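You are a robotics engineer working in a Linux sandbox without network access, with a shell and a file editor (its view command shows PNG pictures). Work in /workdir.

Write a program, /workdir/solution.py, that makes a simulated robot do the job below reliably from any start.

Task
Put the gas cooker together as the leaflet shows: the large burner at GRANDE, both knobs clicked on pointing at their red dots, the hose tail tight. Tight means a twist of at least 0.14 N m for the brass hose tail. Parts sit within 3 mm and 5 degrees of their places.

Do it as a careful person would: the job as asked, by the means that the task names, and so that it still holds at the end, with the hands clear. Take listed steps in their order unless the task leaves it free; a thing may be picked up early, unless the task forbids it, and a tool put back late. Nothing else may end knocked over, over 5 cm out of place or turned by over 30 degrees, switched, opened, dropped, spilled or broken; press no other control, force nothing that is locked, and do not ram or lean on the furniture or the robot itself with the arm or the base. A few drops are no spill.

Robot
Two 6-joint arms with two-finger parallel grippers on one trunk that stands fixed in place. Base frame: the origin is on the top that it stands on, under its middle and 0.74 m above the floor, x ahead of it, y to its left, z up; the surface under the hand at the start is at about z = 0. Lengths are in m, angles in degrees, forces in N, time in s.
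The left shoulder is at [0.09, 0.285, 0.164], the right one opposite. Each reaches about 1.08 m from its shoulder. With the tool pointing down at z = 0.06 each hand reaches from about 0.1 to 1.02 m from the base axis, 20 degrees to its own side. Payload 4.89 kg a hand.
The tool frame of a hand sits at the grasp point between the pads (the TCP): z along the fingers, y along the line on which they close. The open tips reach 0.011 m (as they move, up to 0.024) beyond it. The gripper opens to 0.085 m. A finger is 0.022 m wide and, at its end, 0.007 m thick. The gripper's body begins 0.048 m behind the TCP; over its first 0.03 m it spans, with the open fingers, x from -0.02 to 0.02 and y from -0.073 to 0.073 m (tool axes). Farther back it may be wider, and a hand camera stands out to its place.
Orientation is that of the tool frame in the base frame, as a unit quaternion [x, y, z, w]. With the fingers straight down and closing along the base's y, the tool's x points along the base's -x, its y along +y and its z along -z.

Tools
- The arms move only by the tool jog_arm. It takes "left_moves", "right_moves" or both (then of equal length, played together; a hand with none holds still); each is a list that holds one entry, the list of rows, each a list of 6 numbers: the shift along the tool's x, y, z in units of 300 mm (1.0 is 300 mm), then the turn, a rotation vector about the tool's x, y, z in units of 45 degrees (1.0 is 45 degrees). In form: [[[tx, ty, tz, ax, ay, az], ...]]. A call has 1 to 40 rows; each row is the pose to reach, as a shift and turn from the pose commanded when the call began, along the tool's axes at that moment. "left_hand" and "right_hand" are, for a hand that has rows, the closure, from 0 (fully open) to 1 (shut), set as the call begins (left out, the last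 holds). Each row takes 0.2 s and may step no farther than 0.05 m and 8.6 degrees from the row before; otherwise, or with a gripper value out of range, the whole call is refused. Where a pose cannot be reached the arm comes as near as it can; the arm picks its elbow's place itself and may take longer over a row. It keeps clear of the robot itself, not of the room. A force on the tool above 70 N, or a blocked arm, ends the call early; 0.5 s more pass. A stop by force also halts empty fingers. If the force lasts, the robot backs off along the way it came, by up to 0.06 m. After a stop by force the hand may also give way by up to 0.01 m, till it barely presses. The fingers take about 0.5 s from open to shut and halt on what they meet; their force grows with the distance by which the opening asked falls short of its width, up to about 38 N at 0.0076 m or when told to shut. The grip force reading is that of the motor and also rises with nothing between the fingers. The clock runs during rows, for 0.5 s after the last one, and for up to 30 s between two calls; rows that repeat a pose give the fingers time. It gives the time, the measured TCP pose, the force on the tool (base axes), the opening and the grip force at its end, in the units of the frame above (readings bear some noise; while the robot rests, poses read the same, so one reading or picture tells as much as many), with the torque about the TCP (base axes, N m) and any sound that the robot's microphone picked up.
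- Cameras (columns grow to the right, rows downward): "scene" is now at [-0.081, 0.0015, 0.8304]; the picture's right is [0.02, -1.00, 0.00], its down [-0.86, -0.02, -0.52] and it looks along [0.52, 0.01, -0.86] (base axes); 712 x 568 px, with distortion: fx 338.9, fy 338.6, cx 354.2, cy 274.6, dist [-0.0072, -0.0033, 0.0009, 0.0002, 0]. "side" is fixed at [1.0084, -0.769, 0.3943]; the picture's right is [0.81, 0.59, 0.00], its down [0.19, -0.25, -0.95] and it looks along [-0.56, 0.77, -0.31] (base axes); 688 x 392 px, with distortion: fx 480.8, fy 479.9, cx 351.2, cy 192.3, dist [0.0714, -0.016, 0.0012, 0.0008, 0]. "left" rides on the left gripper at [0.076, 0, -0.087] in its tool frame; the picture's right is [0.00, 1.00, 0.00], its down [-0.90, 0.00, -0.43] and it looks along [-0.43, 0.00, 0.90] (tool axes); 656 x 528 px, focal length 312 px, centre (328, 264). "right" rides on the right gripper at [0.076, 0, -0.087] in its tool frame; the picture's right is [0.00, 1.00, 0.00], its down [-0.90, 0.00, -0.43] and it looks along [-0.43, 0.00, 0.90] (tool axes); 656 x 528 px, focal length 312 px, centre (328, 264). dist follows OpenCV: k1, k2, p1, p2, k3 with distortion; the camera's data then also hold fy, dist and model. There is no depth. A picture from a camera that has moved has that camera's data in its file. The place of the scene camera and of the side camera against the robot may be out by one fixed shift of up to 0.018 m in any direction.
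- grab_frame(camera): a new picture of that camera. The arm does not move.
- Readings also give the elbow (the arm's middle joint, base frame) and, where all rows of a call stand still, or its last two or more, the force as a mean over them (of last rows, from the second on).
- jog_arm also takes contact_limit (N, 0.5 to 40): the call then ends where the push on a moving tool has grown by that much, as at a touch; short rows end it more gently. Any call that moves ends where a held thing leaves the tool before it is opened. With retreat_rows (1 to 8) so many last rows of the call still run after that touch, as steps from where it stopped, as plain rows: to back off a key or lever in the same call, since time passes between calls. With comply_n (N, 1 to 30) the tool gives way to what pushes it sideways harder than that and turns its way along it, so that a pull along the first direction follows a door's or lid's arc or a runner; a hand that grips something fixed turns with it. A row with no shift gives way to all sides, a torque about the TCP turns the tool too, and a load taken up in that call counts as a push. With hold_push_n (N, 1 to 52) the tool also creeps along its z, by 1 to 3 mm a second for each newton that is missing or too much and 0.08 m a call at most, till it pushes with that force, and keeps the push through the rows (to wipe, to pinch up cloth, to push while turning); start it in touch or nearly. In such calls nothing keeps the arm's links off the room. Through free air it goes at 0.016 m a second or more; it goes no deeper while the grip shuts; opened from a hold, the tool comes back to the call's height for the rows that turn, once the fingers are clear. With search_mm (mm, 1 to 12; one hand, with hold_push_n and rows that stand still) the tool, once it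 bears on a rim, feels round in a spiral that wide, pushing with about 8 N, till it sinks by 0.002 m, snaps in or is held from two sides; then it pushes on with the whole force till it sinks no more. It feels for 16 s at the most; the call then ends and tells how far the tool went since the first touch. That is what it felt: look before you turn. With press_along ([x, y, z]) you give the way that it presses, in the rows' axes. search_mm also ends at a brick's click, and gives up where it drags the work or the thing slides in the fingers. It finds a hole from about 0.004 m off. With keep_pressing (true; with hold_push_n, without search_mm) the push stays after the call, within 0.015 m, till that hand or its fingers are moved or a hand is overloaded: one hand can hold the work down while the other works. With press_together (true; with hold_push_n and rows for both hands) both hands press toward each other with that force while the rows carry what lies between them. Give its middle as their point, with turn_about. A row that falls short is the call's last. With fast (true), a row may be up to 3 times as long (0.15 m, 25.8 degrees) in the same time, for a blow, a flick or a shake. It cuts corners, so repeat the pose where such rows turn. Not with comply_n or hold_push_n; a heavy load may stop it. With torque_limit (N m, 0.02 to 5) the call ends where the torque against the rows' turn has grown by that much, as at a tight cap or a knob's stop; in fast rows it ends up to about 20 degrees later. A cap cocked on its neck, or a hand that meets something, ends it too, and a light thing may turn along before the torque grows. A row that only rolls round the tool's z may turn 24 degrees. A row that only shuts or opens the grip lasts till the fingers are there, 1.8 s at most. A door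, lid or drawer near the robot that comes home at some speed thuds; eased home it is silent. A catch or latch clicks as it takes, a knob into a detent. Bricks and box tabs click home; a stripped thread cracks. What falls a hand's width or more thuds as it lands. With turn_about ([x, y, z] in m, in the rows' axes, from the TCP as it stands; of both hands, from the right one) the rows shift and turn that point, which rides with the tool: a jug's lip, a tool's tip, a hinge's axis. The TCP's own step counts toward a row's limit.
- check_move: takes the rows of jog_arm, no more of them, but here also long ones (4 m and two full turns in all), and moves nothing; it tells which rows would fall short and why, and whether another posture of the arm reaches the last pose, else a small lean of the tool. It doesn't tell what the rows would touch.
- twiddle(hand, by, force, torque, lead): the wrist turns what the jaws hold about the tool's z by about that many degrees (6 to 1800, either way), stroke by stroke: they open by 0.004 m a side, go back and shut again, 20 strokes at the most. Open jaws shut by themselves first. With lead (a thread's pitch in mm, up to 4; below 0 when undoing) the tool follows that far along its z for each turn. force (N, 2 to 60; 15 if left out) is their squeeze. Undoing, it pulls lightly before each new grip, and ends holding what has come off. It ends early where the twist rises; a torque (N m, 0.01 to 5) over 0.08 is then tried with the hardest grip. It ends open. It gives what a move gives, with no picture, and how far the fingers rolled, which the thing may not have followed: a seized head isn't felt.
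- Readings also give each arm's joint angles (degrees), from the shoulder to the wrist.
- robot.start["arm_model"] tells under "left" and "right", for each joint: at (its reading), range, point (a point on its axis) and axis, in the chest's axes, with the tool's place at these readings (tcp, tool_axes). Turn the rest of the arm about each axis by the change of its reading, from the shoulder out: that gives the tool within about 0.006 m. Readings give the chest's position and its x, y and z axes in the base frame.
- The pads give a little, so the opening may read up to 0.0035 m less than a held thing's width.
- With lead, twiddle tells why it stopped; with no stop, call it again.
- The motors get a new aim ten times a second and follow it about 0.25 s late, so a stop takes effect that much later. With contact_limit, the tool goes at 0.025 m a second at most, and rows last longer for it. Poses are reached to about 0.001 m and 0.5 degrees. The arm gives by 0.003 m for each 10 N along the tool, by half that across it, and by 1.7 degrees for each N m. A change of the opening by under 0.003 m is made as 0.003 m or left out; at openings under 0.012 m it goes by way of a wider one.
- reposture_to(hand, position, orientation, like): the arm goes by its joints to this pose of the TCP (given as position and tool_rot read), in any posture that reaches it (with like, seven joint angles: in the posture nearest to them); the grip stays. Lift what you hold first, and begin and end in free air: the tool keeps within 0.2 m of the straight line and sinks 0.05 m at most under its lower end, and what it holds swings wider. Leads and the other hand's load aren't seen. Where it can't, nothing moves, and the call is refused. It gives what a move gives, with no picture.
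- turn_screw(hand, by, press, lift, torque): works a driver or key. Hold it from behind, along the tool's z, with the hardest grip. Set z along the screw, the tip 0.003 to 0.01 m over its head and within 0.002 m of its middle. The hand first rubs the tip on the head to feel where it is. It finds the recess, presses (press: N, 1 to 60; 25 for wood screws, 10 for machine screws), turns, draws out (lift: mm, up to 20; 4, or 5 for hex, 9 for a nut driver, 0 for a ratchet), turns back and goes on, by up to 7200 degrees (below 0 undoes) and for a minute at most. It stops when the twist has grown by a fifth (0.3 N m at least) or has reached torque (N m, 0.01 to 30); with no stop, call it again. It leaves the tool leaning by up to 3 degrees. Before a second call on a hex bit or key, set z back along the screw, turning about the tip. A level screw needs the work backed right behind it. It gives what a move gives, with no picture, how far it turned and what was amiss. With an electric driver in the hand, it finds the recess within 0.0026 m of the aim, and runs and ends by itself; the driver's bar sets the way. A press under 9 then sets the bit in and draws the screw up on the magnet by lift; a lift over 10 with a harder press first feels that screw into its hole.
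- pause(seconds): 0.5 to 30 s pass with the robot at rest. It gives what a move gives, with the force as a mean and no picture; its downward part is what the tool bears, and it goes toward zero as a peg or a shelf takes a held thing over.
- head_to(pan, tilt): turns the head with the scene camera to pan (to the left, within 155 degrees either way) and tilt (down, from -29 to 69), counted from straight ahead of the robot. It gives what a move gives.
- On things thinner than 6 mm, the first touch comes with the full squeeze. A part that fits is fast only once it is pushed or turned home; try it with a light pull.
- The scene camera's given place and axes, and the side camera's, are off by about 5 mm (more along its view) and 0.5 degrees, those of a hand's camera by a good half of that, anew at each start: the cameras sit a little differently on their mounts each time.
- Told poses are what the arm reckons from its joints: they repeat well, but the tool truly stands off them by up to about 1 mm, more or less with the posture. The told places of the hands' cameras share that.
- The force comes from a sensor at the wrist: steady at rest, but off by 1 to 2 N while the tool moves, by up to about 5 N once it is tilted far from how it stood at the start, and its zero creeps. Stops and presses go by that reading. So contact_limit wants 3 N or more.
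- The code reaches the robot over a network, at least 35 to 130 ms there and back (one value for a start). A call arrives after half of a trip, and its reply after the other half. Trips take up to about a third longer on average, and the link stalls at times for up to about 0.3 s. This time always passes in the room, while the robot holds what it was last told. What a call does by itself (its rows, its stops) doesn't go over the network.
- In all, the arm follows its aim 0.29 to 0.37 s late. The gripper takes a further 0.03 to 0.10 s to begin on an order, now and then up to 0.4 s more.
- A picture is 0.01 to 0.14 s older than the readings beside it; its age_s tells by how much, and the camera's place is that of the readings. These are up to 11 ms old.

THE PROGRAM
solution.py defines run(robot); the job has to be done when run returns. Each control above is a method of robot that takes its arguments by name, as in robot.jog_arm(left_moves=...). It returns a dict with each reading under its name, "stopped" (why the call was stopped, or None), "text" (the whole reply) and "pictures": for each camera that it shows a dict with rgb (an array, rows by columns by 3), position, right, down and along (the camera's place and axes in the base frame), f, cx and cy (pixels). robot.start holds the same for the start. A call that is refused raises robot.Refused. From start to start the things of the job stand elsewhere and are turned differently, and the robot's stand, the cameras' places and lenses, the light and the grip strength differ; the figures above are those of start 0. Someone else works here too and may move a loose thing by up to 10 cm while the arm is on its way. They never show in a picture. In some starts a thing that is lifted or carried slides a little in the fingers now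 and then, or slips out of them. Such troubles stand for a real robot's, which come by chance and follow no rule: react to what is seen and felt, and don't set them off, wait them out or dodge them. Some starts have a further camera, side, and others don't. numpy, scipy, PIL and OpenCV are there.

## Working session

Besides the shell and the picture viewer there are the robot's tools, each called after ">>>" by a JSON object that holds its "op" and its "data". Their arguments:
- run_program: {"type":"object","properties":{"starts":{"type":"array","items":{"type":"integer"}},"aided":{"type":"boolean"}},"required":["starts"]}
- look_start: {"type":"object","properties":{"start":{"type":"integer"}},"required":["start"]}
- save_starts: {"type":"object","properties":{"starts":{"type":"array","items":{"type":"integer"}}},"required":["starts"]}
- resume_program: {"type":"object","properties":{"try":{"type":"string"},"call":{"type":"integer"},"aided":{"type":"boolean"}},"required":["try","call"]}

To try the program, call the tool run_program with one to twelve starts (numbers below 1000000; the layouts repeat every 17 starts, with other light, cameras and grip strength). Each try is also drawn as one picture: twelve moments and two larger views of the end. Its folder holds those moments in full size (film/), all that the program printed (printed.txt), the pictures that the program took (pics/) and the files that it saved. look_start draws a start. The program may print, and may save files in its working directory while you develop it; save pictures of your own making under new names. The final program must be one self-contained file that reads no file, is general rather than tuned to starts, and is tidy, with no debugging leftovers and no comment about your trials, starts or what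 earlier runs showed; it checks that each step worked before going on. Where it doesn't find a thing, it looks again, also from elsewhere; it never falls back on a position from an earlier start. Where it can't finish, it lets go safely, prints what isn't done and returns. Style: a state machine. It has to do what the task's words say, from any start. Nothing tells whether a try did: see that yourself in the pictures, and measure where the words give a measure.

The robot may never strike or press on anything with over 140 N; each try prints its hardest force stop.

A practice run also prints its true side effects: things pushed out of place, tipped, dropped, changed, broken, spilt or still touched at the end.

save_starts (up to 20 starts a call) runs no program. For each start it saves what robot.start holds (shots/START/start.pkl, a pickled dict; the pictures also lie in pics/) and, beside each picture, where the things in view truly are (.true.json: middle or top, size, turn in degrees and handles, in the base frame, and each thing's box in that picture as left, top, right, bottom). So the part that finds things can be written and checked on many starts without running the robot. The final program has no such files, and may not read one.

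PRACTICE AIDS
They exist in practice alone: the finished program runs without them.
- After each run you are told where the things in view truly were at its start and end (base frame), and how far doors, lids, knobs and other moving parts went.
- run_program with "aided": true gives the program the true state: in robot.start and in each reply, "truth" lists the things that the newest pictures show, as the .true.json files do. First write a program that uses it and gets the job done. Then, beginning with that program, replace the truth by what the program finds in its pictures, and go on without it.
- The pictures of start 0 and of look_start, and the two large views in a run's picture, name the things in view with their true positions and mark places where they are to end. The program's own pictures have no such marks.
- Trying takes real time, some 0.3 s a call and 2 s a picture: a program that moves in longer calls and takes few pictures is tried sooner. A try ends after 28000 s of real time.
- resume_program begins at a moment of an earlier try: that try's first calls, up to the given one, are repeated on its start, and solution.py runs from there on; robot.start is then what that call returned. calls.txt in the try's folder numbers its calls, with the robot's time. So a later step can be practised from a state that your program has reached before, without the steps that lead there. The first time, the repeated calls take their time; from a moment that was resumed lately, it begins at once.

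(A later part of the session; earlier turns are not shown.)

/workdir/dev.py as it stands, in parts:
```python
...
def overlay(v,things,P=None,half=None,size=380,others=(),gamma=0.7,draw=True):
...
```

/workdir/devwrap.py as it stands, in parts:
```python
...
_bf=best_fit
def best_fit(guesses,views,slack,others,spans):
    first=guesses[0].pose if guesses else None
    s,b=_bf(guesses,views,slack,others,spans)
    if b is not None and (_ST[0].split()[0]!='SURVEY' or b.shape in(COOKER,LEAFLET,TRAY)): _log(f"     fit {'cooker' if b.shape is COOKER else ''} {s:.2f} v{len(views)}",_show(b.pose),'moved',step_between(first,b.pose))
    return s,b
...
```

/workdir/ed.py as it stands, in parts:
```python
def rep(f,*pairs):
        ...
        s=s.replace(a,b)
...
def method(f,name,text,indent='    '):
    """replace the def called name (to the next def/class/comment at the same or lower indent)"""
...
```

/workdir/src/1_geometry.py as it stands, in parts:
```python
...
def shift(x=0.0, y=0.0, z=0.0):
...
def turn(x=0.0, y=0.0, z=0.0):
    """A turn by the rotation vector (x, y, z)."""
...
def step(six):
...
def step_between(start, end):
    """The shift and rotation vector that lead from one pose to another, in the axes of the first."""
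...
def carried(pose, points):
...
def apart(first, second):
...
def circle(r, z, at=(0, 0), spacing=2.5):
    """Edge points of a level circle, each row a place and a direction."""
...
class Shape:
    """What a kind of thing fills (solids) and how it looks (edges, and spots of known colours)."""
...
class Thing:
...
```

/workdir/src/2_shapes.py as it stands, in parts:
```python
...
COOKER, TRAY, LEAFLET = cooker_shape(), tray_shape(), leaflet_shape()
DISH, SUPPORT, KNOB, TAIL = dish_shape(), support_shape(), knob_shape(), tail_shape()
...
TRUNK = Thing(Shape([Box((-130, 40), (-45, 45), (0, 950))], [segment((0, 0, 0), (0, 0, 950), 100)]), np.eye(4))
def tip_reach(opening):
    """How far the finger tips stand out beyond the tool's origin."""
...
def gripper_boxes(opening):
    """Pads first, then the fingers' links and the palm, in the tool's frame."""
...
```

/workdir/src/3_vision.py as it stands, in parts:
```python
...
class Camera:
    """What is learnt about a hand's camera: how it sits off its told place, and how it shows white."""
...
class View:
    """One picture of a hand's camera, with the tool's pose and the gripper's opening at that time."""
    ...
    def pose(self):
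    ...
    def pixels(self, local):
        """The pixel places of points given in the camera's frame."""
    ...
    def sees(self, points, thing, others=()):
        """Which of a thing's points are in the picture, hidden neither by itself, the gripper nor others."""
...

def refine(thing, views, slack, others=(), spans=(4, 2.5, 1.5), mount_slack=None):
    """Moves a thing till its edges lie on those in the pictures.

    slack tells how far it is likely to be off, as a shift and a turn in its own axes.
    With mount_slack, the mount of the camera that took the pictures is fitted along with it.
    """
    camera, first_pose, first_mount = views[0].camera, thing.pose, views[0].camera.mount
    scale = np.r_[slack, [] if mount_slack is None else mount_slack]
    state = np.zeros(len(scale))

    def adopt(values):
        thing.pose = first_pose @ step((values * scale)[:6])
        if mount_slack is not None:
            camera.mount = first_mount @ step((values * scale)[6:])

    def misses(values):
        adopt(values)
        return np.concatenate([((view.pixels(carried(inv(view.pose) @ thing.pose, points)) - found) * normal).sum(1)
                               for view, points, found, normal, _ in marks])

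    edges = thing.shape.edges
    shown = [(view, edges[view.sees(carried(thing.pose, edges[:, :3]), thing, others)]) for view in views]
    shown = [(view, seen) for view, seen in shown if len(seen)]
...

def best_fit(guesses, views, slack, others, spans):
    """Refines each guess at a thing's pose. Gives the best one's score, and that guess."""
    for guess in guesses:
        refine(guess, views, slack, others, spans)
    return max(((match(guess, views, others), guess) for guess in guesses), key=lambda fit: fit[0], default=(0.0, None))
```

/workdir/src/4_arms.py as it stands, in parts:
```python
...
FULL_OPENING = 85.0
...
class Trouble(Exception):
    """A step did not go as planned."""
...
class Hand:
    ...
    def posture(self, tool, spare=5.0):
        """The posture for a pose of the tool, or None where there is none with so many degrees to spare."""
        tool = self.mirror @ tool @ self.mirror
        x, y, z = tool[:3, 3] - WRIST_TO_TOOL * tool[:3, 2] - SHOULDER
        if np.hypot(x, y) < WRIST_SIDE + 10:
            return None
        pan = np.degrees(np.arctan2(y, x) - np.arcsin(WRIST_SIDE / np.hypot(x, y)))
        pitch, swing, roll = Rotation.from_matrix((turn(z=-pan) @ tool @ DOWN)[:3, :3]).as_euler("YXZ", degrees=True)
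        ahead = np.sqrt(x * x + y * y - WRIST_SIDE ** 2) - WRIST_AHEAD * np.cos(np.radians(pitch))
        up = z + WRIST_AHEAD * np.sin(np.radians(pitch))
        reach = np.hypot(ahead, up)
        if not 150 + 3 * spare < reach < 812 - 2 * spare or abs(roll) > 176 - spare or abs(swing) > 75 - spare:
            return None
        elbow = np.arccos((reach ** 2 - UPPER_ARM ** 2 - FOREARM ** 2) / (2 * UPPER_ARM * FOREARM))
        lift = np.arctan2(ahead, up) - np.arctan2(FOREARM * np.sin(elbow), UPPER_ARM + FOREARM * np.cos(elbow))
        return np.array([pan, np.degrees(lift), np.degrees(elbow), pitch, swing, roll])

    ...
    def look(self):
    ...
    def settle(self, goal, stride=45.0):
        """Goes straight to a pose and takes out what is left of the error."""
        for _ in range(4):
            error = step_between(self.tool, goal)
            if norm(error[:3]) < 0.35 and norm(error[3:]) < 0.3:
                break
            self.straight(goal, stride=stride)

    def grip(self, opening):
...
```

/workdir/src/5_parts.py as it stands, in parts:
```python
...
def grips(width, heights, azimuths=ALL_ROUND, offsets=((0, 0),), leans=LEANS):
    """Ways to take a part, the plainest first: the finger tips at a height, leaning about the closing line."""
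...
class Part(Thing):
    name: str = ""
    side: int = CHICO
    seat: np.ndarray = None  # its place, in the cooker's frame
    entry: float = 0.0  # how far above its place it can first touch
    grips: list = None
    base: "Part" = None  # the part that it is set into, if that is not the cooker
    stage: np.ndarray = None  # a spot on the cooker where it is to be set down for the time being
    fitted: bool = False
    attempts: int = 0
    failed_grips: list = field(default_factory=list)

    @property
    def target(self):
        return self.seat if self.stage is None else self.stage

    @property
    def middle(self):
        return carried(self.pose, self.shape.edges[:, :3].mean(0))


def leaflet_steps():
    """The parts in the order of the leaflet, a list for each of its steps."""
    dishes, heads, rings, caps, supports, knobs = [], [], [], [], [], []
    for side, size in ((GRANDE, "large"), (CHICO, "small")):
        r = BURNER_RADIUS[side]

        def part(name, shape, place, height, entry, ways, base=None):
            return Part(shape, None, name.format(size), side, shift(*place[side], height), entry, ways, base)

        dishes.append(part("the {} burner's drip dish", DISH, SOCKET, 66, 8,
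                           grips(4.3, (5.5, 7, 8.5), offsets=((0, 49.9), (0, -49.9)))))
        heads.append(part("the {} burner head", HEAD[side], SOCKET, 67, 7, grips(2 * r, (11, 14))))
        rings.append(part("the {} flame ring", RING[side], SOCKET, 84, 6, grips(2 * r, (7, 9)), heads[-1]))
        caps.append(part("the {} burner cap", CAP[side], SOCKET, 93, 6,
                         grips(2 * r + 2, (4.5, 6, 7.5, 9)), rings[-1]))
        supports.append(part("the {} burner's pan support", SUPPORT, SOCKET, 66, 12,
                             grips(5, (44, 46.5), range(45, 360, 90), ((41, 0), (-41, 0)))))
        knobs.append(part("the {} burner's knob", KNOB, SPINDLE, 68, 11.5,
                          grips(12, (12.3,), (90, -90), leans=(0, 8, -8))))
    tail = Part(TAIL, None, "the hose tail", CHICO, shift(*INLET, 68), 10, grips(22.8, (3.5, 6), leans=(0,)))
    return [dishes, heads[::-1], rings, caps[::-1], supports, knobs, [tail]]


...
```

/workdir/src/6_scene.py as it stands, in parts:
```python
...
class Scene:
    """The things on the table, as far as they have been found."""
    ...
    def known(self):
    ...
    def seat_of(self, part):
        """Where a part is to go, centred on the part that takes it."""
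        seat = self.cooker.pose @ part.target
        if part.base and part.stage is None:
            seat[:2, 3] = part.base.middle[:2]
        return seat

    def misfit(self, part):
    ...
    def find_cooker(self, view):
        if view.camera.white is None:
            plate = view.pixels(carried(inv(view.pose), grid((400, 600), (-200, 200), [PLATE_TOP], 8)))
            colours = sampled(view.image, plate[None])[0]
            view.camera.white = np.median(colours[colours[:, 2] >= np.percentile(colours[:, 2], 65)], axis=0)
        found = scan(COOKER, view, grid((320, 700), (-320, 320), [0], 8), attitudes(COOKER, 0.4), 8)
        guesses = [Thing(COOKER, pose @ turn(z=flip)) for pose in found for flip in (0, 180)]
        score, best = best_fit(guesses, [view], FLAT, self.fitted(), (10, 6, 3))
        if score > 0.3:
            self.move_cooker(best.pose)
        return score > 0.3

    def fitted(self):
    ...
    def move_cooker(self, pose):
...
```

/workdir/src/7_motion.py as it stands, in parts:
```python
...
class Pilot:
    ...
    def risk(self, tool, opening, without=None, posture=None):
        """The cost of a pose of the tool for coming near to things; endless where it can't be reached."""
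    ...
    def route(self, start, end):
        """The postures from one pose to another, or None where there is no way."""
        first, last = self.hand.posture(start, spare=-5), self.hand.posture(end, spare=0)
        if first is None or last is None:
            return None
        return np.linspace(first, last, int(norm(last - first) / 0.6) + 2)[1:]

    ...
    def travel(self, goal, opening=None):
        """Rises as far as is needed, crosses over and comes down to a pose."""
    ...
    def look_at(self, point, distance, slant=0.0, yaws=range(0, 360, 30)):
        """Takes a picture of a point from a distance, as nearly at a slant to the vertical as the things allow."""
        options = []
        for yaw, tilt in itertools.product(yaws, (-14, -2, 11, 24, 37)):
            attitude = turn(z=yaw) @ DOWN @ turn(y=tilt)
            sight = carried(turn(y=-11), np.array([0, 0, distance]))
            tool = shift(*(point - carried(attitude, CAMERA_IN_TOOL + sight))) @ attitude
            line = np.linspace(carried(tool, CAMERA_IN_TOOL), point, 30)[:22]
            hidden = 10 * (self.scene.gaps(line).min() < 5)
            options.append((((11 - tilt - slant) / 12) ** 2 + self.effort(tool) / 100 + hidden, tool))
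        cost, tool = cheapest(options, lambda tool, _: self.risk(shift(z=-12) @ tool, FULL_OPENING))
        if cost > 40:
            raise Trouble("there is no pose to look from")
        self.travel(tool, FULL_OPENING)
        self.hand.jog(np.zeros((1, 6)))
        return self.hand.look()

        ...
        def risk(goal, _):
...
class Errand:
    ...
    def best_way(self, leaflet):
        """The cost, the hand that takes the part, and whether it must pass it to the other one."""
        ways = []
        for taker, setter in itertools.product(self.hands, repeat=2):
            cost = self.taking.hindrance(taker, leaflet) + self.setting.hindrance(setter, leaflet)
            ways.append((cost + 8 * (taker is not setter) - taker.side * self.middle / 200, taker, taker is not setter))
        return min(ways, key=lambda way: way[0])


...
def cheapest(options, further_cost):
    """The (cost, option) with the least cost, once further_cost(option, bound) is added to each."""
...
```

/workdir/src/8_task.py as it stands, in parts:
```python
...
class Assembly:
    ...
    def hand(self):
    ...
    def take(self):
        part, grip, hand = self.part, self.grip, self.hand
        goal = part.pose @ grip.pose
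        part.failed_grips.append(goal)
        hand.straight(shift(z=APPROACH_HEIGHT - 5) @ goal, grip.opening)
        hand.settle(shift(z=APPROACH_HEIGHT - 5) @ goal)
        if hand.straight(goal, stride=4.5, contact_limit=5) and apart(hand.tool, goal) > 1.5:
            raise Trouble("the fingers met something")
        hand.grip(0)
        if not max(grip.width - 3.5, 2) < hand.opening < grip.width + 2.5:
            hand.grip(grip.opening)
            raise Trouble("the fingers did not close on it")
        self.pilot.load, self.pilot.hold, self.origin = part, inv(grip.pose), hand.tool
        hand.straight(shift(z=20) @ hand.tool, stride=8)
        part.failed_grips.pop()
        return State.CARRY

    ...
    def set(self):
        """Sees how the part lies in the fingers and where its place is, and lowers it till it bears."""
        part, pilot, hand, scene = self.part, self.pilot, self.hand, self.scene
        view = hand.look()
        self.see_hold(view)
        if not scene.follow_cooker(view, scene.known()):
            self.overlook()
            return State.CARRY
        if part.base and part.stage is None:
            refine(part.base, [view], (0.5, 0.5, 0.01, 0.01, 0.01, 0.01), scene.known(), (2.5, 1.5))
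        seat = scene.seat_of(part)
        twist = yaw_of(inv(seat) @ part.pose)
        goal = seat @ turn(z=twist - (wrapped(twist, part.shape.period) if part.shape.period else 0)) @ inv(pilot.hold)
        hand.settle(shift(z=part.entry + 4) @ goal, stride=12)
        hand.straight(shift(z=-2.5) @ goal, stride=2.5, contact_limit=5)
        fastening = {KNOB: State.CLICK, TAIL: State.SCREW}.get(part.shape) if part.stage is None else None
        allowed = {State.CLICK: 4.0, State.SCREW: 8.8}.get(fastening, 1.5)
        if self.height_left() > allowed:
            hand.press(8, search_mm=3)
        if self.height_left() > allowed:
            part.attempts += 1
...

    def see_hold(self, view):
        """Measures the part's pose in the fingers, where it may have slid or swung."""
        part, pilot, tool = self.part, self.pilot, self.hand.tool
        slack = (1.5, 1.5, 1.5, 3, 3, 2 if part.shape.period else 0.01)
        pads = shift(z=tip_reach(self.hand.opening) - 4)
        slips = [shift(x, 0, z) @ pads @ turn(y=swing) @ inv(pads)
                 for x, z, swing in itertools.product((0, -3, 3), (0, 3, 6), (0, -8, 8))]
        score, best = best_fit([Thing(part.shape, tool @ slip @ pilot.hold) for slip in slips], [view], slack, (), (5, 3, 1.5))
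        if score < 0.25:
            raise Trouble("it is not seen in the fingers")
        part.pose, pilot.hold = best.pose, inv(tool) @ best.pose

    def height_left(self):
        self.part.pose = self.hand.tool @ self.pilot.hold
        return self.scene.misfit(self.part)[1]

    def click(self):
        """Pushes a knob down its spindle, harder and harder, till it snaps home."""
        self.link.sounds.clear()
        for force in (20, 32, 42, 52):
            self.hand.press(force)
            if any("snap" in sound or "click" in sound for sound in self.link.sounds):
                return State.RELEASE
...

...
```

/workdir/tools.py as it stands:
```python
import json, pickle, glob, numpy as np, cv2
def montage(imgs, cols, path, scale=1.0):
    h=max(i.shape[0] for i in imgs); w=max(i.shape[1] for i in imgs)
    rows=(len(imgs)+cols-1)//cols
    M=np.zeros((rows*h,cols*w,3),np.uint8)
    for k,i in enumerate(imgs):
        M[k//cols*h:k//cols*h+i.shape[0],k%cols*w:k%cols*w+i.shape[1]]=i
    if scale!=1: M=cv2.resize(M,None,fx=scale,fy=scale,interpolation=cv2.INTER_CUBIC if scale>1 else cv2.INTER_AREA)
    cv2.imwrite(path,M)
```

```bash
cd /workdir && python3 - <<'E'
from ed import *
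rep('4_arms.py',
"""        if not 150 + 3 * spare < reach < 812 - 2 * spare or""",
"""        if not 150 + 3 * spare < reach < min(812 - 2 * spare, 816.9) or""")
rep('7_motion.py',"""        first, last = self.hand.posture(start, spare=-5), self.hand.posture(end, spare=0)""",
"""        first, last = self.hand.posture(start, spare=-5 if apart(start, self.hand.tool) < 1 else 0), self.hand.posture(end, spare=0)""")
rep('7_motion.py',"taker.side * self.middle / 200","taker.side * self.middle / 90")
rep('4_arms.py',"""        for _ in range(4):
            error = step_between(self.tool, goal)
            if norm(error[:3]) < 0.35 and norm(error[3:]) < 0.3:""","""        for _ in range(2):
            error = step_between(self.tool, goal)
            if norm(error[:3]) < 1.0 and norm(error[3:]) < 0.7:""")
E
awk '/^NEXT/{f=1} f' runs/012_start1/log.txt | cut -c1-200 | head -150
```

```text
NEXT  cpu 12
   #55 t82 jog l n6 {'left_hand': 0.0} [245.9 250.3 490. ] F [-0.4, 0.5, -0.3] Tz -0.02 w 85.1 pan 10.1 j7 10.1 
FIND the large burner's knob cpu 12
   #56 t87 jog r n19 {'right_hand': 0.0} [ 551.4 -310.1   90.3] F [-0.2, 0.5, 0.3] Tz -0.02 w 85.1 pan -5.9 j7 144.6 
   #57 t88 jog r n1  [ 554.3 -309.    90.2] F [-0.6, 0.4, 0.4] Tz -0.03 w 85.1 pan -5.7 j7 144.7 
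   #58 t89 jog r n1  [ 554.3 -309.    90.2] F [-0.6, 0.3, 0.3] Tz -0.03 w 85.1 pan -5.7 j7 144.7 
   #59 look 16
     fit  0.63 v1 (605.1,-280.5,3.5) y70.8 t0.7 moved [ 0.7 -0.1  0.7 -0.4 -0.9 -2. ]
APPROACH the large burner's knob cpu 12
     grip cost 5.6 own 0.0 lean 0 yaw -19 open 28 cpu 0.0
   #60 t93 jog r n17 {'right_hand': 0.67} [ 604.7 -279.8   85.2] F [-0.3, -0.2, -0.2] Tz 0.0 w 28.1 pan 0.8 j7 20.1 
   #61 look 17
     fit  0.75 v1 (605.4,-279.9,3.7) y69.1 t0.7 moved [ 0.6 -0.   0.1  0.2 -1.3 -1.7]
     fit  0.69 v2 (605.0,-279.9,4.1) y69.9 t1.5 moved [-0.1  0.4  0.4  1.4  0.   0.8]
     grip cost 5.1 own 0.0 lean 0 yaw -20 open 28 cpu 0.0
TAKE the large burner's knob cpu 12
   #62 t95 jog r n1 {'right_hand': 0.67} [ 605.4 -281.1   80.2] F [-0.1, 0.1, 0.3] Tz 0.0 w 28.1 pan 0.0 j7 20.1 
   #63 t96 jog r n1  [ 606.  -279.8   80. ] F [0.0, -0.1, 0.2] Tz -0.01 w 28.1 pan 0.2 j7 20.1 
   #64 t97 jog r n1  [ 605.9 -280.6   81. ] F [0.6, 0.2, -0.2] Tz -0.02 w 28.1 pan 0.1 j7 20.5 
   #65 t98 jog r n1  [ 605.  -281.    79.8] F [0.5, 0.0, 0.1] Tz -0.01 w 28.1 pan -0.1 j7 19.8 
   #66 t98 jog r n1  [ 605.8 -280.8   80.5] F [0.3, -0.1, 0.2] Tz 0.0 w 28.1 pan 0.1 j7 20.0 
   #67 t101 jog r n9 {'contact_limit': 5} [ 606.2 -280.7   40.8] F [0.3, -0.2, 0.1] Tz -0.01 w 28.1 pan 0.1 j7 20.5 
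   #68 t103 jog r n3 {'right_hand': 1.0} [ 606.2 -280.7   40.9] F [0.1, -0.3, 0.5] Tz -0.01 w 12.2 pan 0.1 j7 20.5 
   #69 t104 jog r n3  [ 605.7 -280.6   60.2] F [0.4, -0.2, -0.4] Tz -0.03 w 12.2 pan 0.1 j7 20.6 
CARRY the large burner's knob cpu 12
   #70 t105 jog r n2  [ 605.  -280.6  110.3] F [0.0, 0.0, -0.9] Tz -0.03 w 12.2 pan 0.1 j7 20.6 
   #71 t107 jog r n5  [620.9 -90.3 141.8] F [0.3, -0.4, -0.1] Tz -0.03 w 12.2 pan 18.4 j7 19.0 
SET the large burner's knob cpu 12
   #72 look 18
     fit  0.75 v1 (622.0,-90.3,103.4) y89.4 t4.2 moved [-0.3 -1.1 -2.1 -4.3  0.3 -0. ]
     fit cooker 0.83 v1 (516.6,-44.2,-0.0) y89.5 t0.0 moved [ 0.6  0.6  0.  -0.   0.   0.2]
   #73 t109 jog r n4  [599.5 -90.6 121.9] F [0.6, 0.0, 0.1] Tz -0.01 w 12.2 pan 18.6 j7 19.2 
   #74 t110 jog r n1  [600.8 -89.4 121.8] F [0.6, -0.1, -0.3] Tz -0.01 w 12.2 pan 18.6 j7 18.7 
   #75 t111 jog r n1  [599.9 -89.6 121.8] F [0.5, 0.0, -0.5] Tz -0.02 w 12.2 pan 18.6 j7 19.2 
   #76 t114 jog r n8 {'contact_limit': 5} [600.4 -89.8 108.6] F [1.0, 0.1, -0.8] Tz 0.0 w 12.2 pan 18.6 j7 19.2 ["stopped in row 8 (right hand): the force on the tool changed by as much as was asked; 
  misfit [ 0.8  2.2  0.6 -0.1]
CLICK the large burner's knob cpu 13
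   #77 t115 jog r n5 {'hold_push_n': 20} [600.9 -89.7 104.6] F [-2.8, -2.2, 18.8] Tz 0.01 w 12.2 pan 18.6 j7 19.2 ['heard: snap']
  misfit [ 0.8  2.2  0.6 -0.1]
RELEASE the large burner's knob cpu 13
   #78 t118 jog r n3 {'right_hand': 0.74} [600.6 -89.8 104.4] F [0.5, -0.1, 0.0] Tz -0.01 w 21.7 pan 18.6 j7 19.2 
   #79 t120 jog r n6  [600.1 -89.8 141.4] F [0.4, 0.1, -0.5] Tz -0.02 w 21.7 pan 18.6 j7 19.2 
CHECK the large burner's knob cpu 13
   #80 t122 jog r n3 {'right_hand': 0.0} [600.1 -89.8 141.4] F [0.4, 0.0, -0.5] Tz -0.02 w 85.1 pan 18.6 j7 19.2 
   #81 look 19
     fit cooker 0.71 v1 (516.6,-44.4,-0.0) y89.6 t0.0 moved [-0.3  0.   0.  -0.   0.   0. ]
     fit  0.73 v1 (598.8,-90.0,66.5) y89.6 t0.3 moved [-0.3  0.9  0.3  0.7  0.3  0.2]
  misfit [ 0.5 -1.5  0.3 -0. ]
NEXT the large burner's knob cpu 13
   #82 t125 jog r n14 {'right_hand': 0.0} [ 247.  -249.3  491.4] F [0.0, -0.2, 0.0] Tz -0.02 w 85.1 pan 10.7 j7 10.6 
   #83 t126 jog r n1  [ 245.2 -250.4  490.8] F [0.7, 0.2, -0.1] Tz -0.02 w 85.1 pan 10.0 j7 9.9 
FIND the small burner's knob cpu 13
   #84 t130 jog l n15 {'left_hand': 0.0} [672.  206.4  90.5] F [-0.4, 0.1, 0.3] Tz 0.01 w 85.1 pan 6.9 j7 6.9 
   #85 t131 jog l n1  [671.9 206.4  90.7] F [-0.8, 0.3, 0.8] Tz 0.01 w 85.1 pan 6.9 j7 6.9 
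   #86 look 20
     fit  0.66 v1 (614.8,206.7,3.1) y111.9 t0.9 moved [0.1 0.2 0.1 0.1 1.1 0.3]
APPROACH the small burner's knob cpu 13
     grip cost 0.4 own 0.0 lean 0 yaw 22 open 28 cpu 0.0
   #87 t133 jog l n4 {'left_hand': 0.67} [614.4 207.3  85. ] F [0.4, 0.3, 0.3] Tz -0.01 w 28.1 pan 7.6 j7 29.4 
   #88 look 21
     fit  0.70 v1 (615.2,206.9,3.6) y111.4 t0.4 moved [ 0.4  0.6  0.5  0.1 -0.5 -0.5]
     fit  0.69 v2 (614.9,207.0,4.2) y111.6 t0.8 moved [ 0.2  0.2  0.6 -0.6 -0.2  0.1]
     grip cost 0.7 own 0.0 lean 0 yaw 22 open 28 cpu 0.0
TAKE the small burner's knob cpu 14
   #89 t134 jog l n1 {'left_hand': 0.67} [614.7 207.1  79.8] F [-0.2, 0.2, 0.5] Tz 0.01 w 28.1 pan 8.1 j7 29.8 
   #90 t135 jog l n1  [614.  207.2  80.7] F [0.0, 0.2, 0.2] Tz 0.01 w 28.1 pan 8.1 j7 29.8 
   #91 t136 jog l n1  [614.2 206.4  80.6] F [-0.4, 0.4, 0.2] Tz -0.01 w 28.1 pan 8.2 j7 29.4 
   #92 t137 jog l n1  [614.9 206.5  80.3] F [-0.5, 0.3, -0.1] Tz 0.0 w 28.1 pan 8.1 j7 29.9 
   #93 t138 jog l n1  [614.2 207.4  80.4] F [-0.2, 0.5, -0.4] Tz 0.0 w 28.1 pan 8.0 j7 29.8 
   #94 t141 jog l n9 {'contact_limit': 5} [614.3 206.6  40.6] F [-0.2, -0.3, 0.1] Tz 0.01 w 28.1 pan 8.1 j7 29.9 
   #95 t142 jog l n3 {'left_hand': 1.0} [614.3 206.6  40.6] F [-0.3, -0.4, 0.0] Tz 0.01 w 12.2 pan 8.1 j7 29.9 
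   #96 t144 jog l n3  [613.9 206.6  60.5] F [-0.4, 0.4, -0.7] Tz -0.02 w 12.2 pan 8.1 j7 29.9 
CARRY the small burner's knob cpu 14
   #97 t145 jog l n2  [614.4 206.5 109.7] F [-0.1, 0.7, -0.5] Tz -0.01 w 12.2 pan 8.1 j7 29.9 
   #98 t147 jog l n5  [620.6  -0.3 142.8] F [-0.1, 0.6, -0.1] Tz 0.0 w 12.2 pan 25.8 j7 25.0 
SET the small burner's knob cpu 14
   #99 look 22
     fit  0.77 v1 (621.4,-0.3,104.8) y89.5 t1.5 moved [ 0.1 -0.9 -1.7  1.2  0.3  0.1]
     fit cooker 0.89 v1 (517.3,-44.2,0.0) y89.5 t0.0 moved [ 0.2 -0.7  0.  -0.  -0.  -0.1]
   #100 t149 jog l n4  [597.8   0.3 121.3] F [-0.3, 0.2, 0.4] Tz 0.0 w 12.2 pan 26.9 j7 26.3 
   #101 t150 jog l n1  [597.9  -0.2 121.2] F [-0.2, -0.1, 0.0] Tz 0.01 w 12.2 pan 27.0 j7 26.3 
   #102 t152 jog l n8 {'contact_limit': 5} [598.4  -0.7 105.8] F [-1.1, 0.6, 4.2] Tz 0.01 w 12.2 pan 27.0 j7 26.4 
  misfit [ 0.7 -0.2  0.1  0.1]
CLICK the small burner's knob cpu 14
   #103 t154 jog l n5 {'hold_push_n': 20} [598.6  -0.2 104.3] F [-4.5, 3.8, 19.1] Tz 0.0 w 12.2 pan 26.9 j7 26.3 ['heard: snap']
  misfit [ 0.7 -0.2  0.1  0.1]
RELEASE the small burner's knob cpu 14
   #104 t156 jog l n3 {'left_hand': 0.74} [598.6  -0.2 104.3] F [0.0, 0.3, 0.1] Tz 0.01 w 21.7 pan 26.8 j7 26.2 
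   #105 t158 jog l n6  [598.1  -0.1 140.5] F [-0.2, 0.2, -0.5] Tz -0.02 w 21.7 pan 27.0 j7 26.4 
CHECK the small burner's knob cpu 14
   #106 t160 jog l n3 {'left_hand': 0.0} [598.1  -0.1 140.5] F [-0.3, 0.1, -0.7] Tz -0.02 w 84.7 pan 27.0 j7 26.4 
   #107 look 23
     fit cooker 0.77 v1 (517.5,-44.7,0.0) y89.5 t0.0 moved [-0.5 -0.3  0.  -0.  -0.   0. ]
     fit  0.73 v1 (599.7,-0.5,67.7) y89.3 t0.5 moved [-0.6  0.5  1.4 -0.3  0.4 -0.2]
  misfit [ 0.2 -0.3  0.5 -0.2]
NEXT the small burner's knob cpu 14
FIND the hose tail cpu 14
   #108 t163 jog l n8 {'left_hand': 0.0} [687.3 292.9 107.9] F [0.1, -0.2, 0.0] Tz -0.01 w 84.7 pan -2.7 j7 26.5 
   #109 t164 jog l n1  [687.2 293.3 107.8] F [0.0, -0.1, 0.0] Tz 0.0 w 84.7 pan -2.7 j7 26.4 
   #110 look 24
     fit  0.76 v1 (635.5,265.2,2.7) y0.0 t0.2 moved [ 0.6  0.2 -0.2  0.2 -0.1  0. ]
APPROACH the hose tail cpu 14
     grip cost 7.0 own 0.0 lean 0 yaw 0 open 39 cpu 0.5
   #111 t166 jog l n4 {'left_hand': 0.54} [635.3 265.9  75.1] F [0.0, 0.2, -0.2] Tz 0.0 w 39.1 pan 2.1 j7 2.5 
   #112 look 25
     fit  0.64 v1 (636.1,265.3,3.1) y0.0 t0.2 moved [-0.4  0.1  0.3 -0.1  0.1  0. ]
     fit  0.69 v2 (635.6,265.3,4.1) y0.0 t0.4 moved [-0.5 -0.   1.   0.1 -0.3  0. ]
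     grip cost 3.9 own 0.0 lean 0 yaw 0 open 39 cpu 0.1
TAKE the hose tail cpu 15
   #113 t167 jog l n1 {'left_hand': 0.54} [635.7 264.9  71. ] F [0.0, 0.2, -0.1] Tz 0.0 w 39.1 pan 2.0 j7 1.9 
   #114 t168 jog l n1  [635.6 264.8  71. ] F [0.1, 0.1, -0.4] Tz 0.0 w 39.1 pan 2.0 j7 1.9 
   #115 t169 jog l n1  [634.4 265.8  71.8] F [0.1, -0.3, -0.3] Tz 0.0 w 39.1 pan 2.1 j7 2.0 
   #116 t170 jog l n1  [635.9 264.7  70.7] F [0.0, 0.6, -0.4] Tz 0.0 w 39.1 pan 1.9 j7 1.9 
   #117 t171 jog l n1  [635.8 265.9  71.6] F [-0.4, 0.2, 0.1] Tz -0.01 w 39.1 pan 1.9 j7 1.8 
   #118 t174 jog l n9 {'contact_limit': 5} [635.  265.6  31.5] F [-0.2, 0.2, 0.4] Tz 0.02 w 39.1 pan 2.1 j7 2.3 
   #119 t175 jog l n3 {'left_hand': 1.0} [634.9 265.6  31.5] F [-0.3, 0.1, 0.6] Tz 0.01 w 22.8 pan 2.1 j7 2.3 
   #120 t176 jog l n3  [634.6 265.8  51. ] F [-0.3, 0.2, -0.9] Tz -0.01 w 22.8 pan 2.1 j7 2.3 
CARRY the hose tail cpu 15
   #121 t178 jog l n2  [634.4 265.6 110.2] F [0.3, 0.2, -1.0] Tz -0.02 w 22.8 pan 2.1 j7 2.3 
   #122 t180 jog l n8  [403.5  74.9 131.3] F [0.4, 0.2, -0.5] Tz -0.01 w 22.8 pan 29.2 j7 -1.4 
SET the hose tail cpu 15
   #123 look 26
     fit  0.46 v1 (404.5,74.3,102.9) y-30.5 t1.2 moved [ 1.2 -0.  -1.2  0.   1.  -0. ]
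     fit cooker 0.28 v1 (517.6,-44.7,0.0) y89.4 t0.0 moved [-0.  -0.1  0.  -0.   0.  -0.1]
   #124 t183 jog l n8 {'left_hand': 0.0} [507.2  30.1 415.8] F [-0.5, 0.2, -0.7] Tz -0.02 w 85.1 pan 26.0 j7 25.5 
   #125 t184 jog l n1  [507.3  30.1 415.6] F [-0.4, 0.1, -0.5] Tz -0.02 w 85.1 pan 26.0 j7 25.4 
   #126 look 27
     fit cooker 0.63 v1 (517.7,-45.5,-0.0) y89.3 t0.0 moved [ 2.5  2.3 -0.  -0.   0.  -0.3]
     fit  0.98 v1 (274.3,-18.3,-0.0) y-2.6 t0.0 moved [ 0.4 -2.3 -0.   0.  -0.   0.4]
  misfit [22.5 34.9  1.2  0. ]
CARRY the hose tail cpu 17
   #127 t187 jog l n8  [406.6  87.  133.1] F [0.4, 0.0, 0.3] Tz 0.0 w 85.1 pan 28.1 j7 27.6 
SET the hose tail cpu 17
   #128 look 28
     fit  0.00 v1 (405.7,87.2,98.8) y-0.5 t0.4 moved [-2.6 -0.  -5.9 -0.   0.2 -0. ]
  TROUBLE it is not seen in the fingers
RECOVER the hose tail cpu 17
   #129 t190 jog l n7  [635.6 264.6  61.2] F [-0.1, 0.1, -0.3] Tz -0.01 w 85.1 pan 2.1 j7 2.4 
   #130 t192 jog l n8 {'contact_limit': 4} [634.7 265.7  30.2] F [-0.3, 0.2, 0.4] Tz 0.01 w 85.1 pan 2.1 j7 2.4 
   #131 t194 jog l n3 {'left_hand': 0.54} [634.7 265.7  30.2] F [-0.4, 0.2, 0.4] Tz 0.01 w 39.1 pan 2.1 j7 2.4 
   #132 t196 jog l n5  [634.9 265.6  75.2] F [-0.3, 0.6, -0.1] Tz -0.02 w 39.1 pan 2.1 j7 2.5 
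NEXT the hose tail cpu 17
FIND the hose tail cpu 17
   #133 t197 jog l n2 {'left_hand': 0.0} [693.6 266.  107.2] F [-0.7, 0.3, 0.1] Tz -0.01 w 85.1 pan 1.7 j7 1.6 
   #134 t198 jog l n1  [693.6 266.  107.2] F [-0.9, 0.5, -0.2] Tz 0.01 w 85.1 pan 1.7 j7 1.6 
   #135 look 29
  TROUBLE it is not where it was seen
RECOVER the hose tail cpu 17
   #136 t200 jog l n5  [693.8 265.5 152.8] F [-0.4, 0.4, -0.1] Tz -0.01 w 85.1 pan 1.7 j7 1.6 
NEXT the hose tail cpu 17
```

```bash
cd /workdir && cat >> dev.py <<'E'
def loadviews(run):
    out=[]
    for s in pickle.load(open(glob.glob(f'/workdir/runs/{run}/views.pkl')[0],'rb')):
        v=View.__new__(View); v.camera=Camera(s['mount'],s['white']); v.tool=s['tool']; v.gripper=Thing(Shape(gripper_boxes(s['opening'])),s['tool'])
        v.image=cv2.imdecode(s['png'],1).astype(np.float32); v.focal=s['focal']; v.middle=s['middle']; v.told=s['told']; v.maps={}; v.rec=s; v.opening=s['opening']; out.append(v)
    return out
SHAPES={p.name:p.shape for p in Scene().parts}
def thingsof(v):
    un=[TRUNK.shape,COOKER,LEAFLET,TRAY,TRAY]; out={}
    for i,(n,T) in enumerate(v.rec['things']):
        if n: out[n]=Thing(SHAPES[n],T)
        else: out[['trunk','cooker','leaflet','trayR','trayL'][i]]=Thing(un[i],T)
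    return out
def full(v,things=(),gamma=0.7):
    im=np.uint8(255*(v.image[:,:,::-1]/255)**gamma).copy()
    for t in things:
        E=carried(t.pose,t.shape.edges[:,:3]); E=E[v.sees(E,t,things)]
        for q in v.pixels(carried(inv(v.pose),E)): cv2.circle(im,tuple(np.round(q*16).astype(int).tolist()),12,(0,0,255),-1,cv2.LINE_AA,4)
    return im
E
python3 - <<'E'
exec(open('dev.py').read())
V=loadviews('012_start1')
ims=[full(V[k],[thingsof(V[k])['cooker']]) for k in (26,18)]
cv2.imwrite('view/a.png',np.hstack(ims))
E
```

```text
(no output)
```

View /workdir/view/a.png

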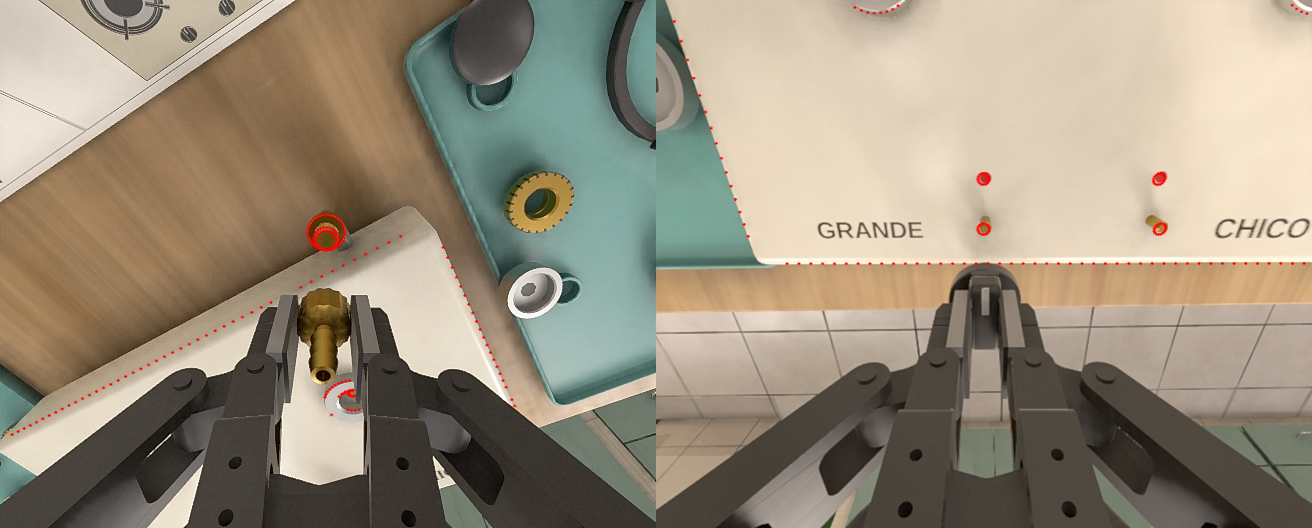

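```bash
cd /workdir && python3 - <<'E'
import json,glob
f=sorted(glob.glob('shots/1/pics/*.true.json'))[0]
d=json.load(open(f)); print(d.keys()); 
for t in d['things'][:3]: print(t)
E
sed -n 1,400p runs/012_start1/calls.txt | sed -n '120,126p' | cut -c1-200; ls runs/012_start1
```

```text
dict_keys(['time_s', 'things'])
{'name': 'gas cooker body', 'centre': [0.5, -0.044, 0.04], 'size': [0.36, 0.254, 0.079], 'yaw': 89.0, 'tilt': 0, 'foot_top_z': [0.0, 0.079], 'box': [0, 0, 107, 189]}
{'name': 'steel drip dish', 'centre': [0.541, -0.385, 0.01], 'size': [0.104, 0.104, 0.012], 'yaw': 81.0, 'tilt': 0, 'foot_top_z': [0.004, 0.016]}
{'name': 'large burner head', 'centre': [0.525, -0.285, 0.017], 'size': [0.054, 0.054, 0.023], 'yaw': 90.0, 'tilt': 0, 'foot_top_z': [0.005, 0.028]}
120 176.5 s jog_arm
121 177.8 s jog_arm
122 180.2 s jog_arm
123 180.3 s grab_frame
124 183.1 s jog_arm
125 184.0 s jog_arm
126 184.1 s grab_frame
calls.txt
film
film.png
log.txt
pics
printed.txt
solution.py
views.pkl
```

```bash
cd /workdir && python3 - <<'E'
from ed import *
rep('7_motion.py',"""        cost, tool = cheapest(options, lambda tool, _: self.risk(shift(z=-12) @ tool, FULL_OPENING))
        if cost > 40:
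            raise Trouble("there is no pose to look from")
        self.travel(tool, FULL_OPENING)
""","""        cost, tool = cheapest(options, lambda tool, _: self.risk(shift(z=-12) @ tool, FULL_OPENING, self.load))
        if cost > 40:
            raise Trouble("there is no pose to look from")
        self.travel(tool, None if self.load else FULL_OPENING)
""")
rep('3_vision.py','''def refine(thing, views, slack, others=(), spans=(4, 2.5, 1.5), mount_slack=None):
    """Moves a thing till its edges lie on those in the pictures.

    slack tells how far it is likely to be off, as a shift and a turn in its own axes.
''','''def refine(thing, views, slack, others=(), spans=(4, 2.5, 1.5), axes=None, mount_slack=None):
    """Moves a thing till its edges lie on those in the pictures.

    slack tells how far it is likely to be off, as a shift and a turn in the given axes, or else its own.
''',"""    state = np.zeros(len(scale))

    def adopt(values):
        thing.pose = first_pose @ step((values * scale)[:6])
""","""    state = np.zeros(len(scale))
    axes = first_pose if axes is None else axes
    in_axes = inv(axes) @ first_pose

    def adopt(values):
        thing.pose = axes @ step((values * scale)[:6]) @ in_axes
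""","""def best_fit(guesses, views, slack, others, spans):""","""def best_fit(guesses, views, slack, others, spans, axes=None):""",
"""        refine(guess, views, slack, others, spans)
""","""        refine(guess, views, slack, others, spans, axes)
""")
rep('/workdir/devwrap.py',"def best_fit(guesses,views,slack,others,spans):","def best_fit(guesses,views,slack,others,spans,axes=None):",
"s,b=_bf(guesses,views,slack,others,spans)","s,b=_bf(guesses,views,slack,others,spans,axes)",
"'moved',step_between(first,b.pose))","'moved',step_between(first,b.pose) if axes is None else ('in axes',step_between(axes,b.pose@inv(first)@axes)))")
method('8_task.py','see_hold','''
    def see_hold(self, view):
        """Measures the part's pose in the fingers, where it may have slid or swung."""
        part, pilot, tool = self.part, self.pilot, self.hand.tool
        pads = tool @ shift(z=tip_reach(self.hand.opening) - 4)
        expected = tool @ pilot.hold
        score, best = best_fit([Thing(part.shape, expected)], [view], (0.2, 0.1, 0.2, 0.1, 0.5, 0.1), (), (2.5, 1.5), pads)
        slips = [Thing(part.shape, pads @ shift(x, 0, z) @ turn(y=swing) @ inv(pads) @ expected)
                 for x, z, swing in itertools.product((0, -3, 3), (0, 3, 6), (0, -8, 8))]
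        slip_score, slipped = best_fit(slips, [view], (1.5, 0.3, 1.5, 0.5, 3, 0.5), (), (5, 3, 1.5), pads)
        if slip_score > 1.25 * score + 0.03:
            score, best = slip_score, slipped
        if score < 0.25:
            raise Trouble("it is not seen in the fingers")
        part.pose, pilot.hold = best.pose, inv(tool) @ best.pose
''')
rep('8_task.py',"""        self.pilot.load, self.pilot.hold, self.origin = part, inv(grip.pose), hand.tool
""","""        x, _, z = step_between(hand.tool, goal)[:3]
        self.pilot.load, self.pilot.hold, self.origin = part, shift(x, 0, z) @ inv(grip.pose), hand.tool
""","""        if part.base and part.stage is None:
            refine(part.base, [view], (0.5, 0.5, 0.01, 0.01, 0.01, 0.01), scene.known(), (2.5, 1.5))
""","","""        self.link.sounds.clear()
        for force""","""        for force""","""        view = hand.look()
        self.see_hold(view)
""","""        self.link.sounds.clear()
        view = hand.look()
        self.see_hold(view)
""")
rep('6_scene.py','''        """Where a part is to go, centred on the part that takes it."""
        seat = self.cooker.pose @ part.target
        if part.base and part.stage is None:
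            seat[:2, 3] = part.base.middle[:2]
        return seat
''','''        return self.cooker.pose @ part.target
''','''        if score > 0.3:
            self.move_cooker(cooker.pose)
        return score > 0.3
''','''        if score > 0.2:
            self.move_cooker(cooker.pose)
        return score > 0.2
''')
rep('5_parts.py','''    base: "Part" = None  # the part that it is set into, if that is not the cooker
''','','entry, ways, base=None):','entry, ways):','entry, ways, base)','entry, ways)',', heads[-1]))','))','''6,
                         grips(2 * r + 2, (4.5, 6, 7.5, 9)), rings[-1]))''','''6, grips(2 * r + 2, (4.5, 6, 7.5, 9))))''')
E
cat > hook_tail.py <<'E'
def DEVHOOK(a):
    nx=a.next
    def n():
        a.scene.parts=[p for p in a.scene.parts if p.shape in (TAIL,)]
        return nx()
    a.next=n
E
./build.sh hook_tail.py
```

```text
1549 solution.py
```

>>> {"op": "run_program", "data": {"starts": [1]}}

```text
start 1: the program ran to its end; ended at 216 s after 74 calls; force stops 0; side effects: none; picture: runs/013_start1/film.png
truly, at the start (base frame, m): gas cooker body middle [0.5, -0.044, 0.04], turned 89.0 degrees; steel drip dish middle [0.541, -0.385, 0.01], turned 81.0 degrees; large burner head middle [0.525, -0.285, 0.017], turned 90.0 degrees; large brass flame ring middle [0.443, -0.285, 0.012], turned 90.0 degrees; large black burner cap middle [0.251, -0.292, 0.007], turned 142.0 degrees; black pan support middle [0.405, -0.404, 0.031], turned 90.0 degrees; steel drip dish middle [0.563, 0.326, 0.01], turned 91.0 degrees; small burner head middle [0.51, 0.183, 0.016], turned -101.0 degrees; small brass flame ring middle [0.452, 0.208, 0.012], turned 91.0 degrees; small black burner cap middle [0.35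, 0.209, 0.013], turned 75.0 degrees; black pan support middle [0.411, 0.326, 0.031], turned 91.0 degrees; black cooker knob middle [0.605, -0.28, 0.015], turned 70.0 degrees; black cooker knob middle [0.614, 0.207, 0.015], turned 111.0 degrees; brass hose tail middle [0.635, 0.266, 0.023], turned 91.0 degrees; small burner tray middle [0.493, 0.284, 0.007], turned 91.0 degrees; gas cooker leaflet middle [0.177, -0.012, 0.133], turned 87.0 degrees
truly, at the end (base frame, m): gas cooker body middle [0.499, -0.044, 0.04], turned 90.0 degrees; steel drip dish middle [0.541, -0.385, 0.01], turned 81.0 degrees; large burner head middle [0.525, -0.285, 0.017], turned 90.0 degrees; large brass flame ring middle [0.443, -0.285, 0.012], turned 90.0 degrees; large black burner cap middle [0.251, -0.292, 0.007], turned 142.0 degrees; black pan support middle [0.405, -0.404, 0.031], turned 90.0 degrees; steel drip dish middle [0.563, 0.326, 0.01], turned 91.0 degrees; small burner head middle [0.51, 0.183, 0.016], turned -101.0 degrees; small brass flame ring middle [0.452, 0.208, 0.012], turned 91.0 degrees; small black burner cap middle [0.35, 0.209, 0.013], turned 75.0 degrees; black pan support middle [0.411, 0.326, 0.031], turned 91.0 degrees; black cooker knob middle [0.605, -0.28, 0.015], turned 70.0 degrees; black cooker knob middle [0.614, 0.207, 0.015], turned 111.0 degrees; brass hose tail middle [0.383, 0.087, 0.087], turned -16.0 degrees
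t: 163.1
left_position: [0.3839, 0.0867, 0.0957]
left_tool_rot: [1.0, -0.01, -0.003, -0.003]
left_force: [-0.1, 0.0, -0.1]
left_mean force: [0.02, 0.02, 0.03]
left_wrist_torque: [0.01, -0.03, 0.01]
left_width: 0.035
left_grip_force: 0.1
left_joint angles: [29.2, 5.9, 0.0, 123.4, 129.0, 90.1, -152.0]
left_elbow: [0.0949, 0.393, 0.5869]
right_position: [0.2454, -0.2502, 0.4898]
right_tool_rot: [0.0, 1.0, 0.0, -0.001]
right_force: [0.0, -0.2, -0.7]
right_mean force: [0.21, -0.11, -0.59]
right_wrist_torque: [0.03, 0.0, -0.02]
right_width: 0.0851
right_grip_force: 0.1
right_joint angles: [10.2, -31.4, 0.0, 89.8, 58.4, 89.9, 10.3]
right_elbow: [-0.1592, -0.4519, 0.527]
chest position: [0.0001, 0.0001, 0.1641]
chest axes: [[1.0, 0.0, 0.0], [0.0, 1.0, 0.0], [0.0, 0.0, 1.0]]
head pan, tilt: [-0.7, 58.8]
fingers rolled: 1050.0
strokes: 7
t: 208.3
left_position: [0.3835, 0.0864, 0.094]
left_tool_rot: [0.605, 0.796, 0.004, -0.002]
left_force: [-0.1, 0.2, -0.1]
left_mean force: [-0.12, 0.42, -0.04]
left_wrist_torque: [-0.01, -0.04, -0.01]
left_width: 0.0346
left_grip_force: 0.1
left_joint angles: [29.4, 6.1, 0.0, 123.6, 129.4, 90.5, -45.1]
left_elbow: [0.0959, 0.392, 0.5872]
right_position: [0.2454, -0.2502, 0.4898]
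right_tool_rot: [0.0, 1.0, 0.001, -0.001]
right_force: [0.3, -0.3, -0.9]
right_mean force: [0.28, -0.19, -0.88]
right_wrist_torque: [0.03, 0.04, -0.02]
right_width: 0.0851
right_grip_force: 0.0
right_joint angles: [10.2, -31.4, 0.0, 89.8, 58.4, 89.9, 10.3]
right_elbow: [-0.1592, -0.4519, 0.527]
chest position: [0.0001, 0.0001, 0.1641]
chest axes: [[1.0, 0.0, 0.0], [0.0, 1.0, 0.0], [0.0, 0.0, 1.0]]
head pan, tilt: [-0.7, 58.8]
fingers rolled: 485.0
strokes: 5
stopped: the twist at the wrist rose to the torque asked for
The cooker is put together.
```

```bash
cd /workdir && awk '/^TAKE/{f=1} f' runs/013_start1/log.txt | cut -c1-330; python3 - <<'E'
exec(open('dev.py').read())
V=loadviews('013_start1')
ims=[overlay(V[k],[thingsof(V[k])['the hose tail']],half=70,size=500,draw=False) for k in (-2,-1)]
cv2.imwrite('view/a.png',np.hstack(ims))
E
```

```text
TAKE the hose tail cpu 11
   #59 t87 jog l n1 {'left_hand': 0.54} [636.3 265.1  71. ] F [-0.1, 0.5, -0.2] Tz 0.01 w 39.1 pan 2.1 j7 2.2 
   #60 t89 jog l n9 {'contact_limit': 5} [634.9 264.9  30.6] F [-0.2, 0.2, 0.6] Tz 0.01 w 39.1 pan 2.1 j7 2.2 
   #61 t91 jog l n3 {'left_hand': 1.0} [634.9 265.1  30.6] F [0.2, 0.6, 0.0] Tz -0.01 w 22.8 pan 1.9 j7 2.0 
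   #62 t92 jog l n3  [635.6 265.   51. ] F [-0.4, 0.3, -0.6] Tz -0.02 w 22.8 pan 1.9 j7 2.0 
CARRY the hose tail cpu 11
   #63 t94 jog l n2  [635.  264.9 109.5] F [-0.4, 0.1, -0.8] Tz -0.01 w 22.8 pan 1.9 j7 2.0 
   #64 t96 jog l n8  [401.8  76.5 130.1] F [0.1, 0.3, -0.5] Tz -0.01 w 22.8 pan 29.2 j7 -1.3 
SET the hose tail cpu 11
   #65 look 18
     fit  0.50 v1 (402.5,76.2,103.4) y-30.6 t0.5 moved ('in axes', array([-0.1, -0. , -0.1, -0. ,  0.2,  0. ]))
     fit  0.53 v1 (403.0,75.9,102.7) y-30.6 t0.6 moved ('in axes', array([-0.8, -0. ,  0.6, -0.1,  0.2,  0. ]))
     fit cooker 0.28 v1 (517.9,-44.2,-0.0) y89.6 t0.0 moved [ 0.5 -0.6  0.  -0.   0.   0. ]
   #66 t98 jog l n4  [385.   87.2 108.7] F [0.1, 0.3, 0.0] Tz 0.01 w 22.8 pan 28.9 j7 -1.7 
   #67 t100 jog l n7 {'contact_limit': 5} [383.6  87.   99.8] F [0.1, 0.1, -2.3] Tz 0.0 w 22.8 pan 29.0 j7 -1.6 ["stopped in row 6 (left hand): the force on the tool changed by as much as was asked; the commanded pose now lies on the row's line, as far along as the tool got"]
  misfit [0.5 5.1 0.1 0. ]
SCREW the hose tail cpu 11
   #68 t163 twi l n0 {'by': 1800, 'lead': 1.25, 'torque': 0.2} [383.9  86.7  95.7] F [-0.1, 0.0, -0.1] Tz 0.01 w 35.0 pan 29.2 j7 -152.0 ['fingers rolled: 1050.0', 'strokes: 7']
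   #69 t208 twi l n0 {'by': 1800, 'lead': 1.25, 'torque': 0.2} [383.5  86.4  94. ] F [-0.1, 0.2, -0.1] Tz -0.01 w 34.6 pan 29.4 j7 -45.1 ['fingers rolled: 485.0', 'strokes: 5', 'stopped: the twist at the wrist rose to the torque asked for']
  misfit [0.5 5.1 0.1 0. ]
RELEASE the hose tail cpu 11
   #70 t210 jog l n3 {'left_hand': 0.61} [383.5  86.4  94. ] F [-0.3, 0.1, -0.2] Tz -0.01 w 34.6 pan 29.4 j7 -45.1 
   #71 t212 jog l n6  [383.4  86.3 139.2] F [-0.1, 0.0, -0.4] Tz -0.03 w 34.6 pan 29.4 j7 -45.1 
CHECK the hose tail cpu 11
   #72 t213 jog l n3 {'left_hand': 0.0} [383.4  86.3 139.2] F [0.1, 0.0, -0.3] Tz -0.03 w 85.1 pan 29.4 j7 -45.1 
   #73 look 19
     fit cooker 0.00 v1 (517.7,-45.4,-0.0) y89.7 t0.0 moved [-1.3  0.2 -0.  -0.  -0.   0. ]
     fit  0.68 v1 (383.5,85.8,67.5) y-74.5 t0.1 moved [ 0.  -0.2  0.2 -0.1 -0.6  0. ]
  misfit [ 1.5 -0.5  0.1  0. ]
NEXT the hose tail cpu 12
LEAVE  cpu 12
   #74 t216 jog l n10 {'left_hand': 0.0} [246.3 249.7 490.2] F [0.4, 0.3, -0.5] Tz -0.01 w 85.1 pan 10.1 j7 10.0 
END cpu 11.650046058000001 []
  final the hose tail [ 1.5 -0.5  0.1  0. ]
```

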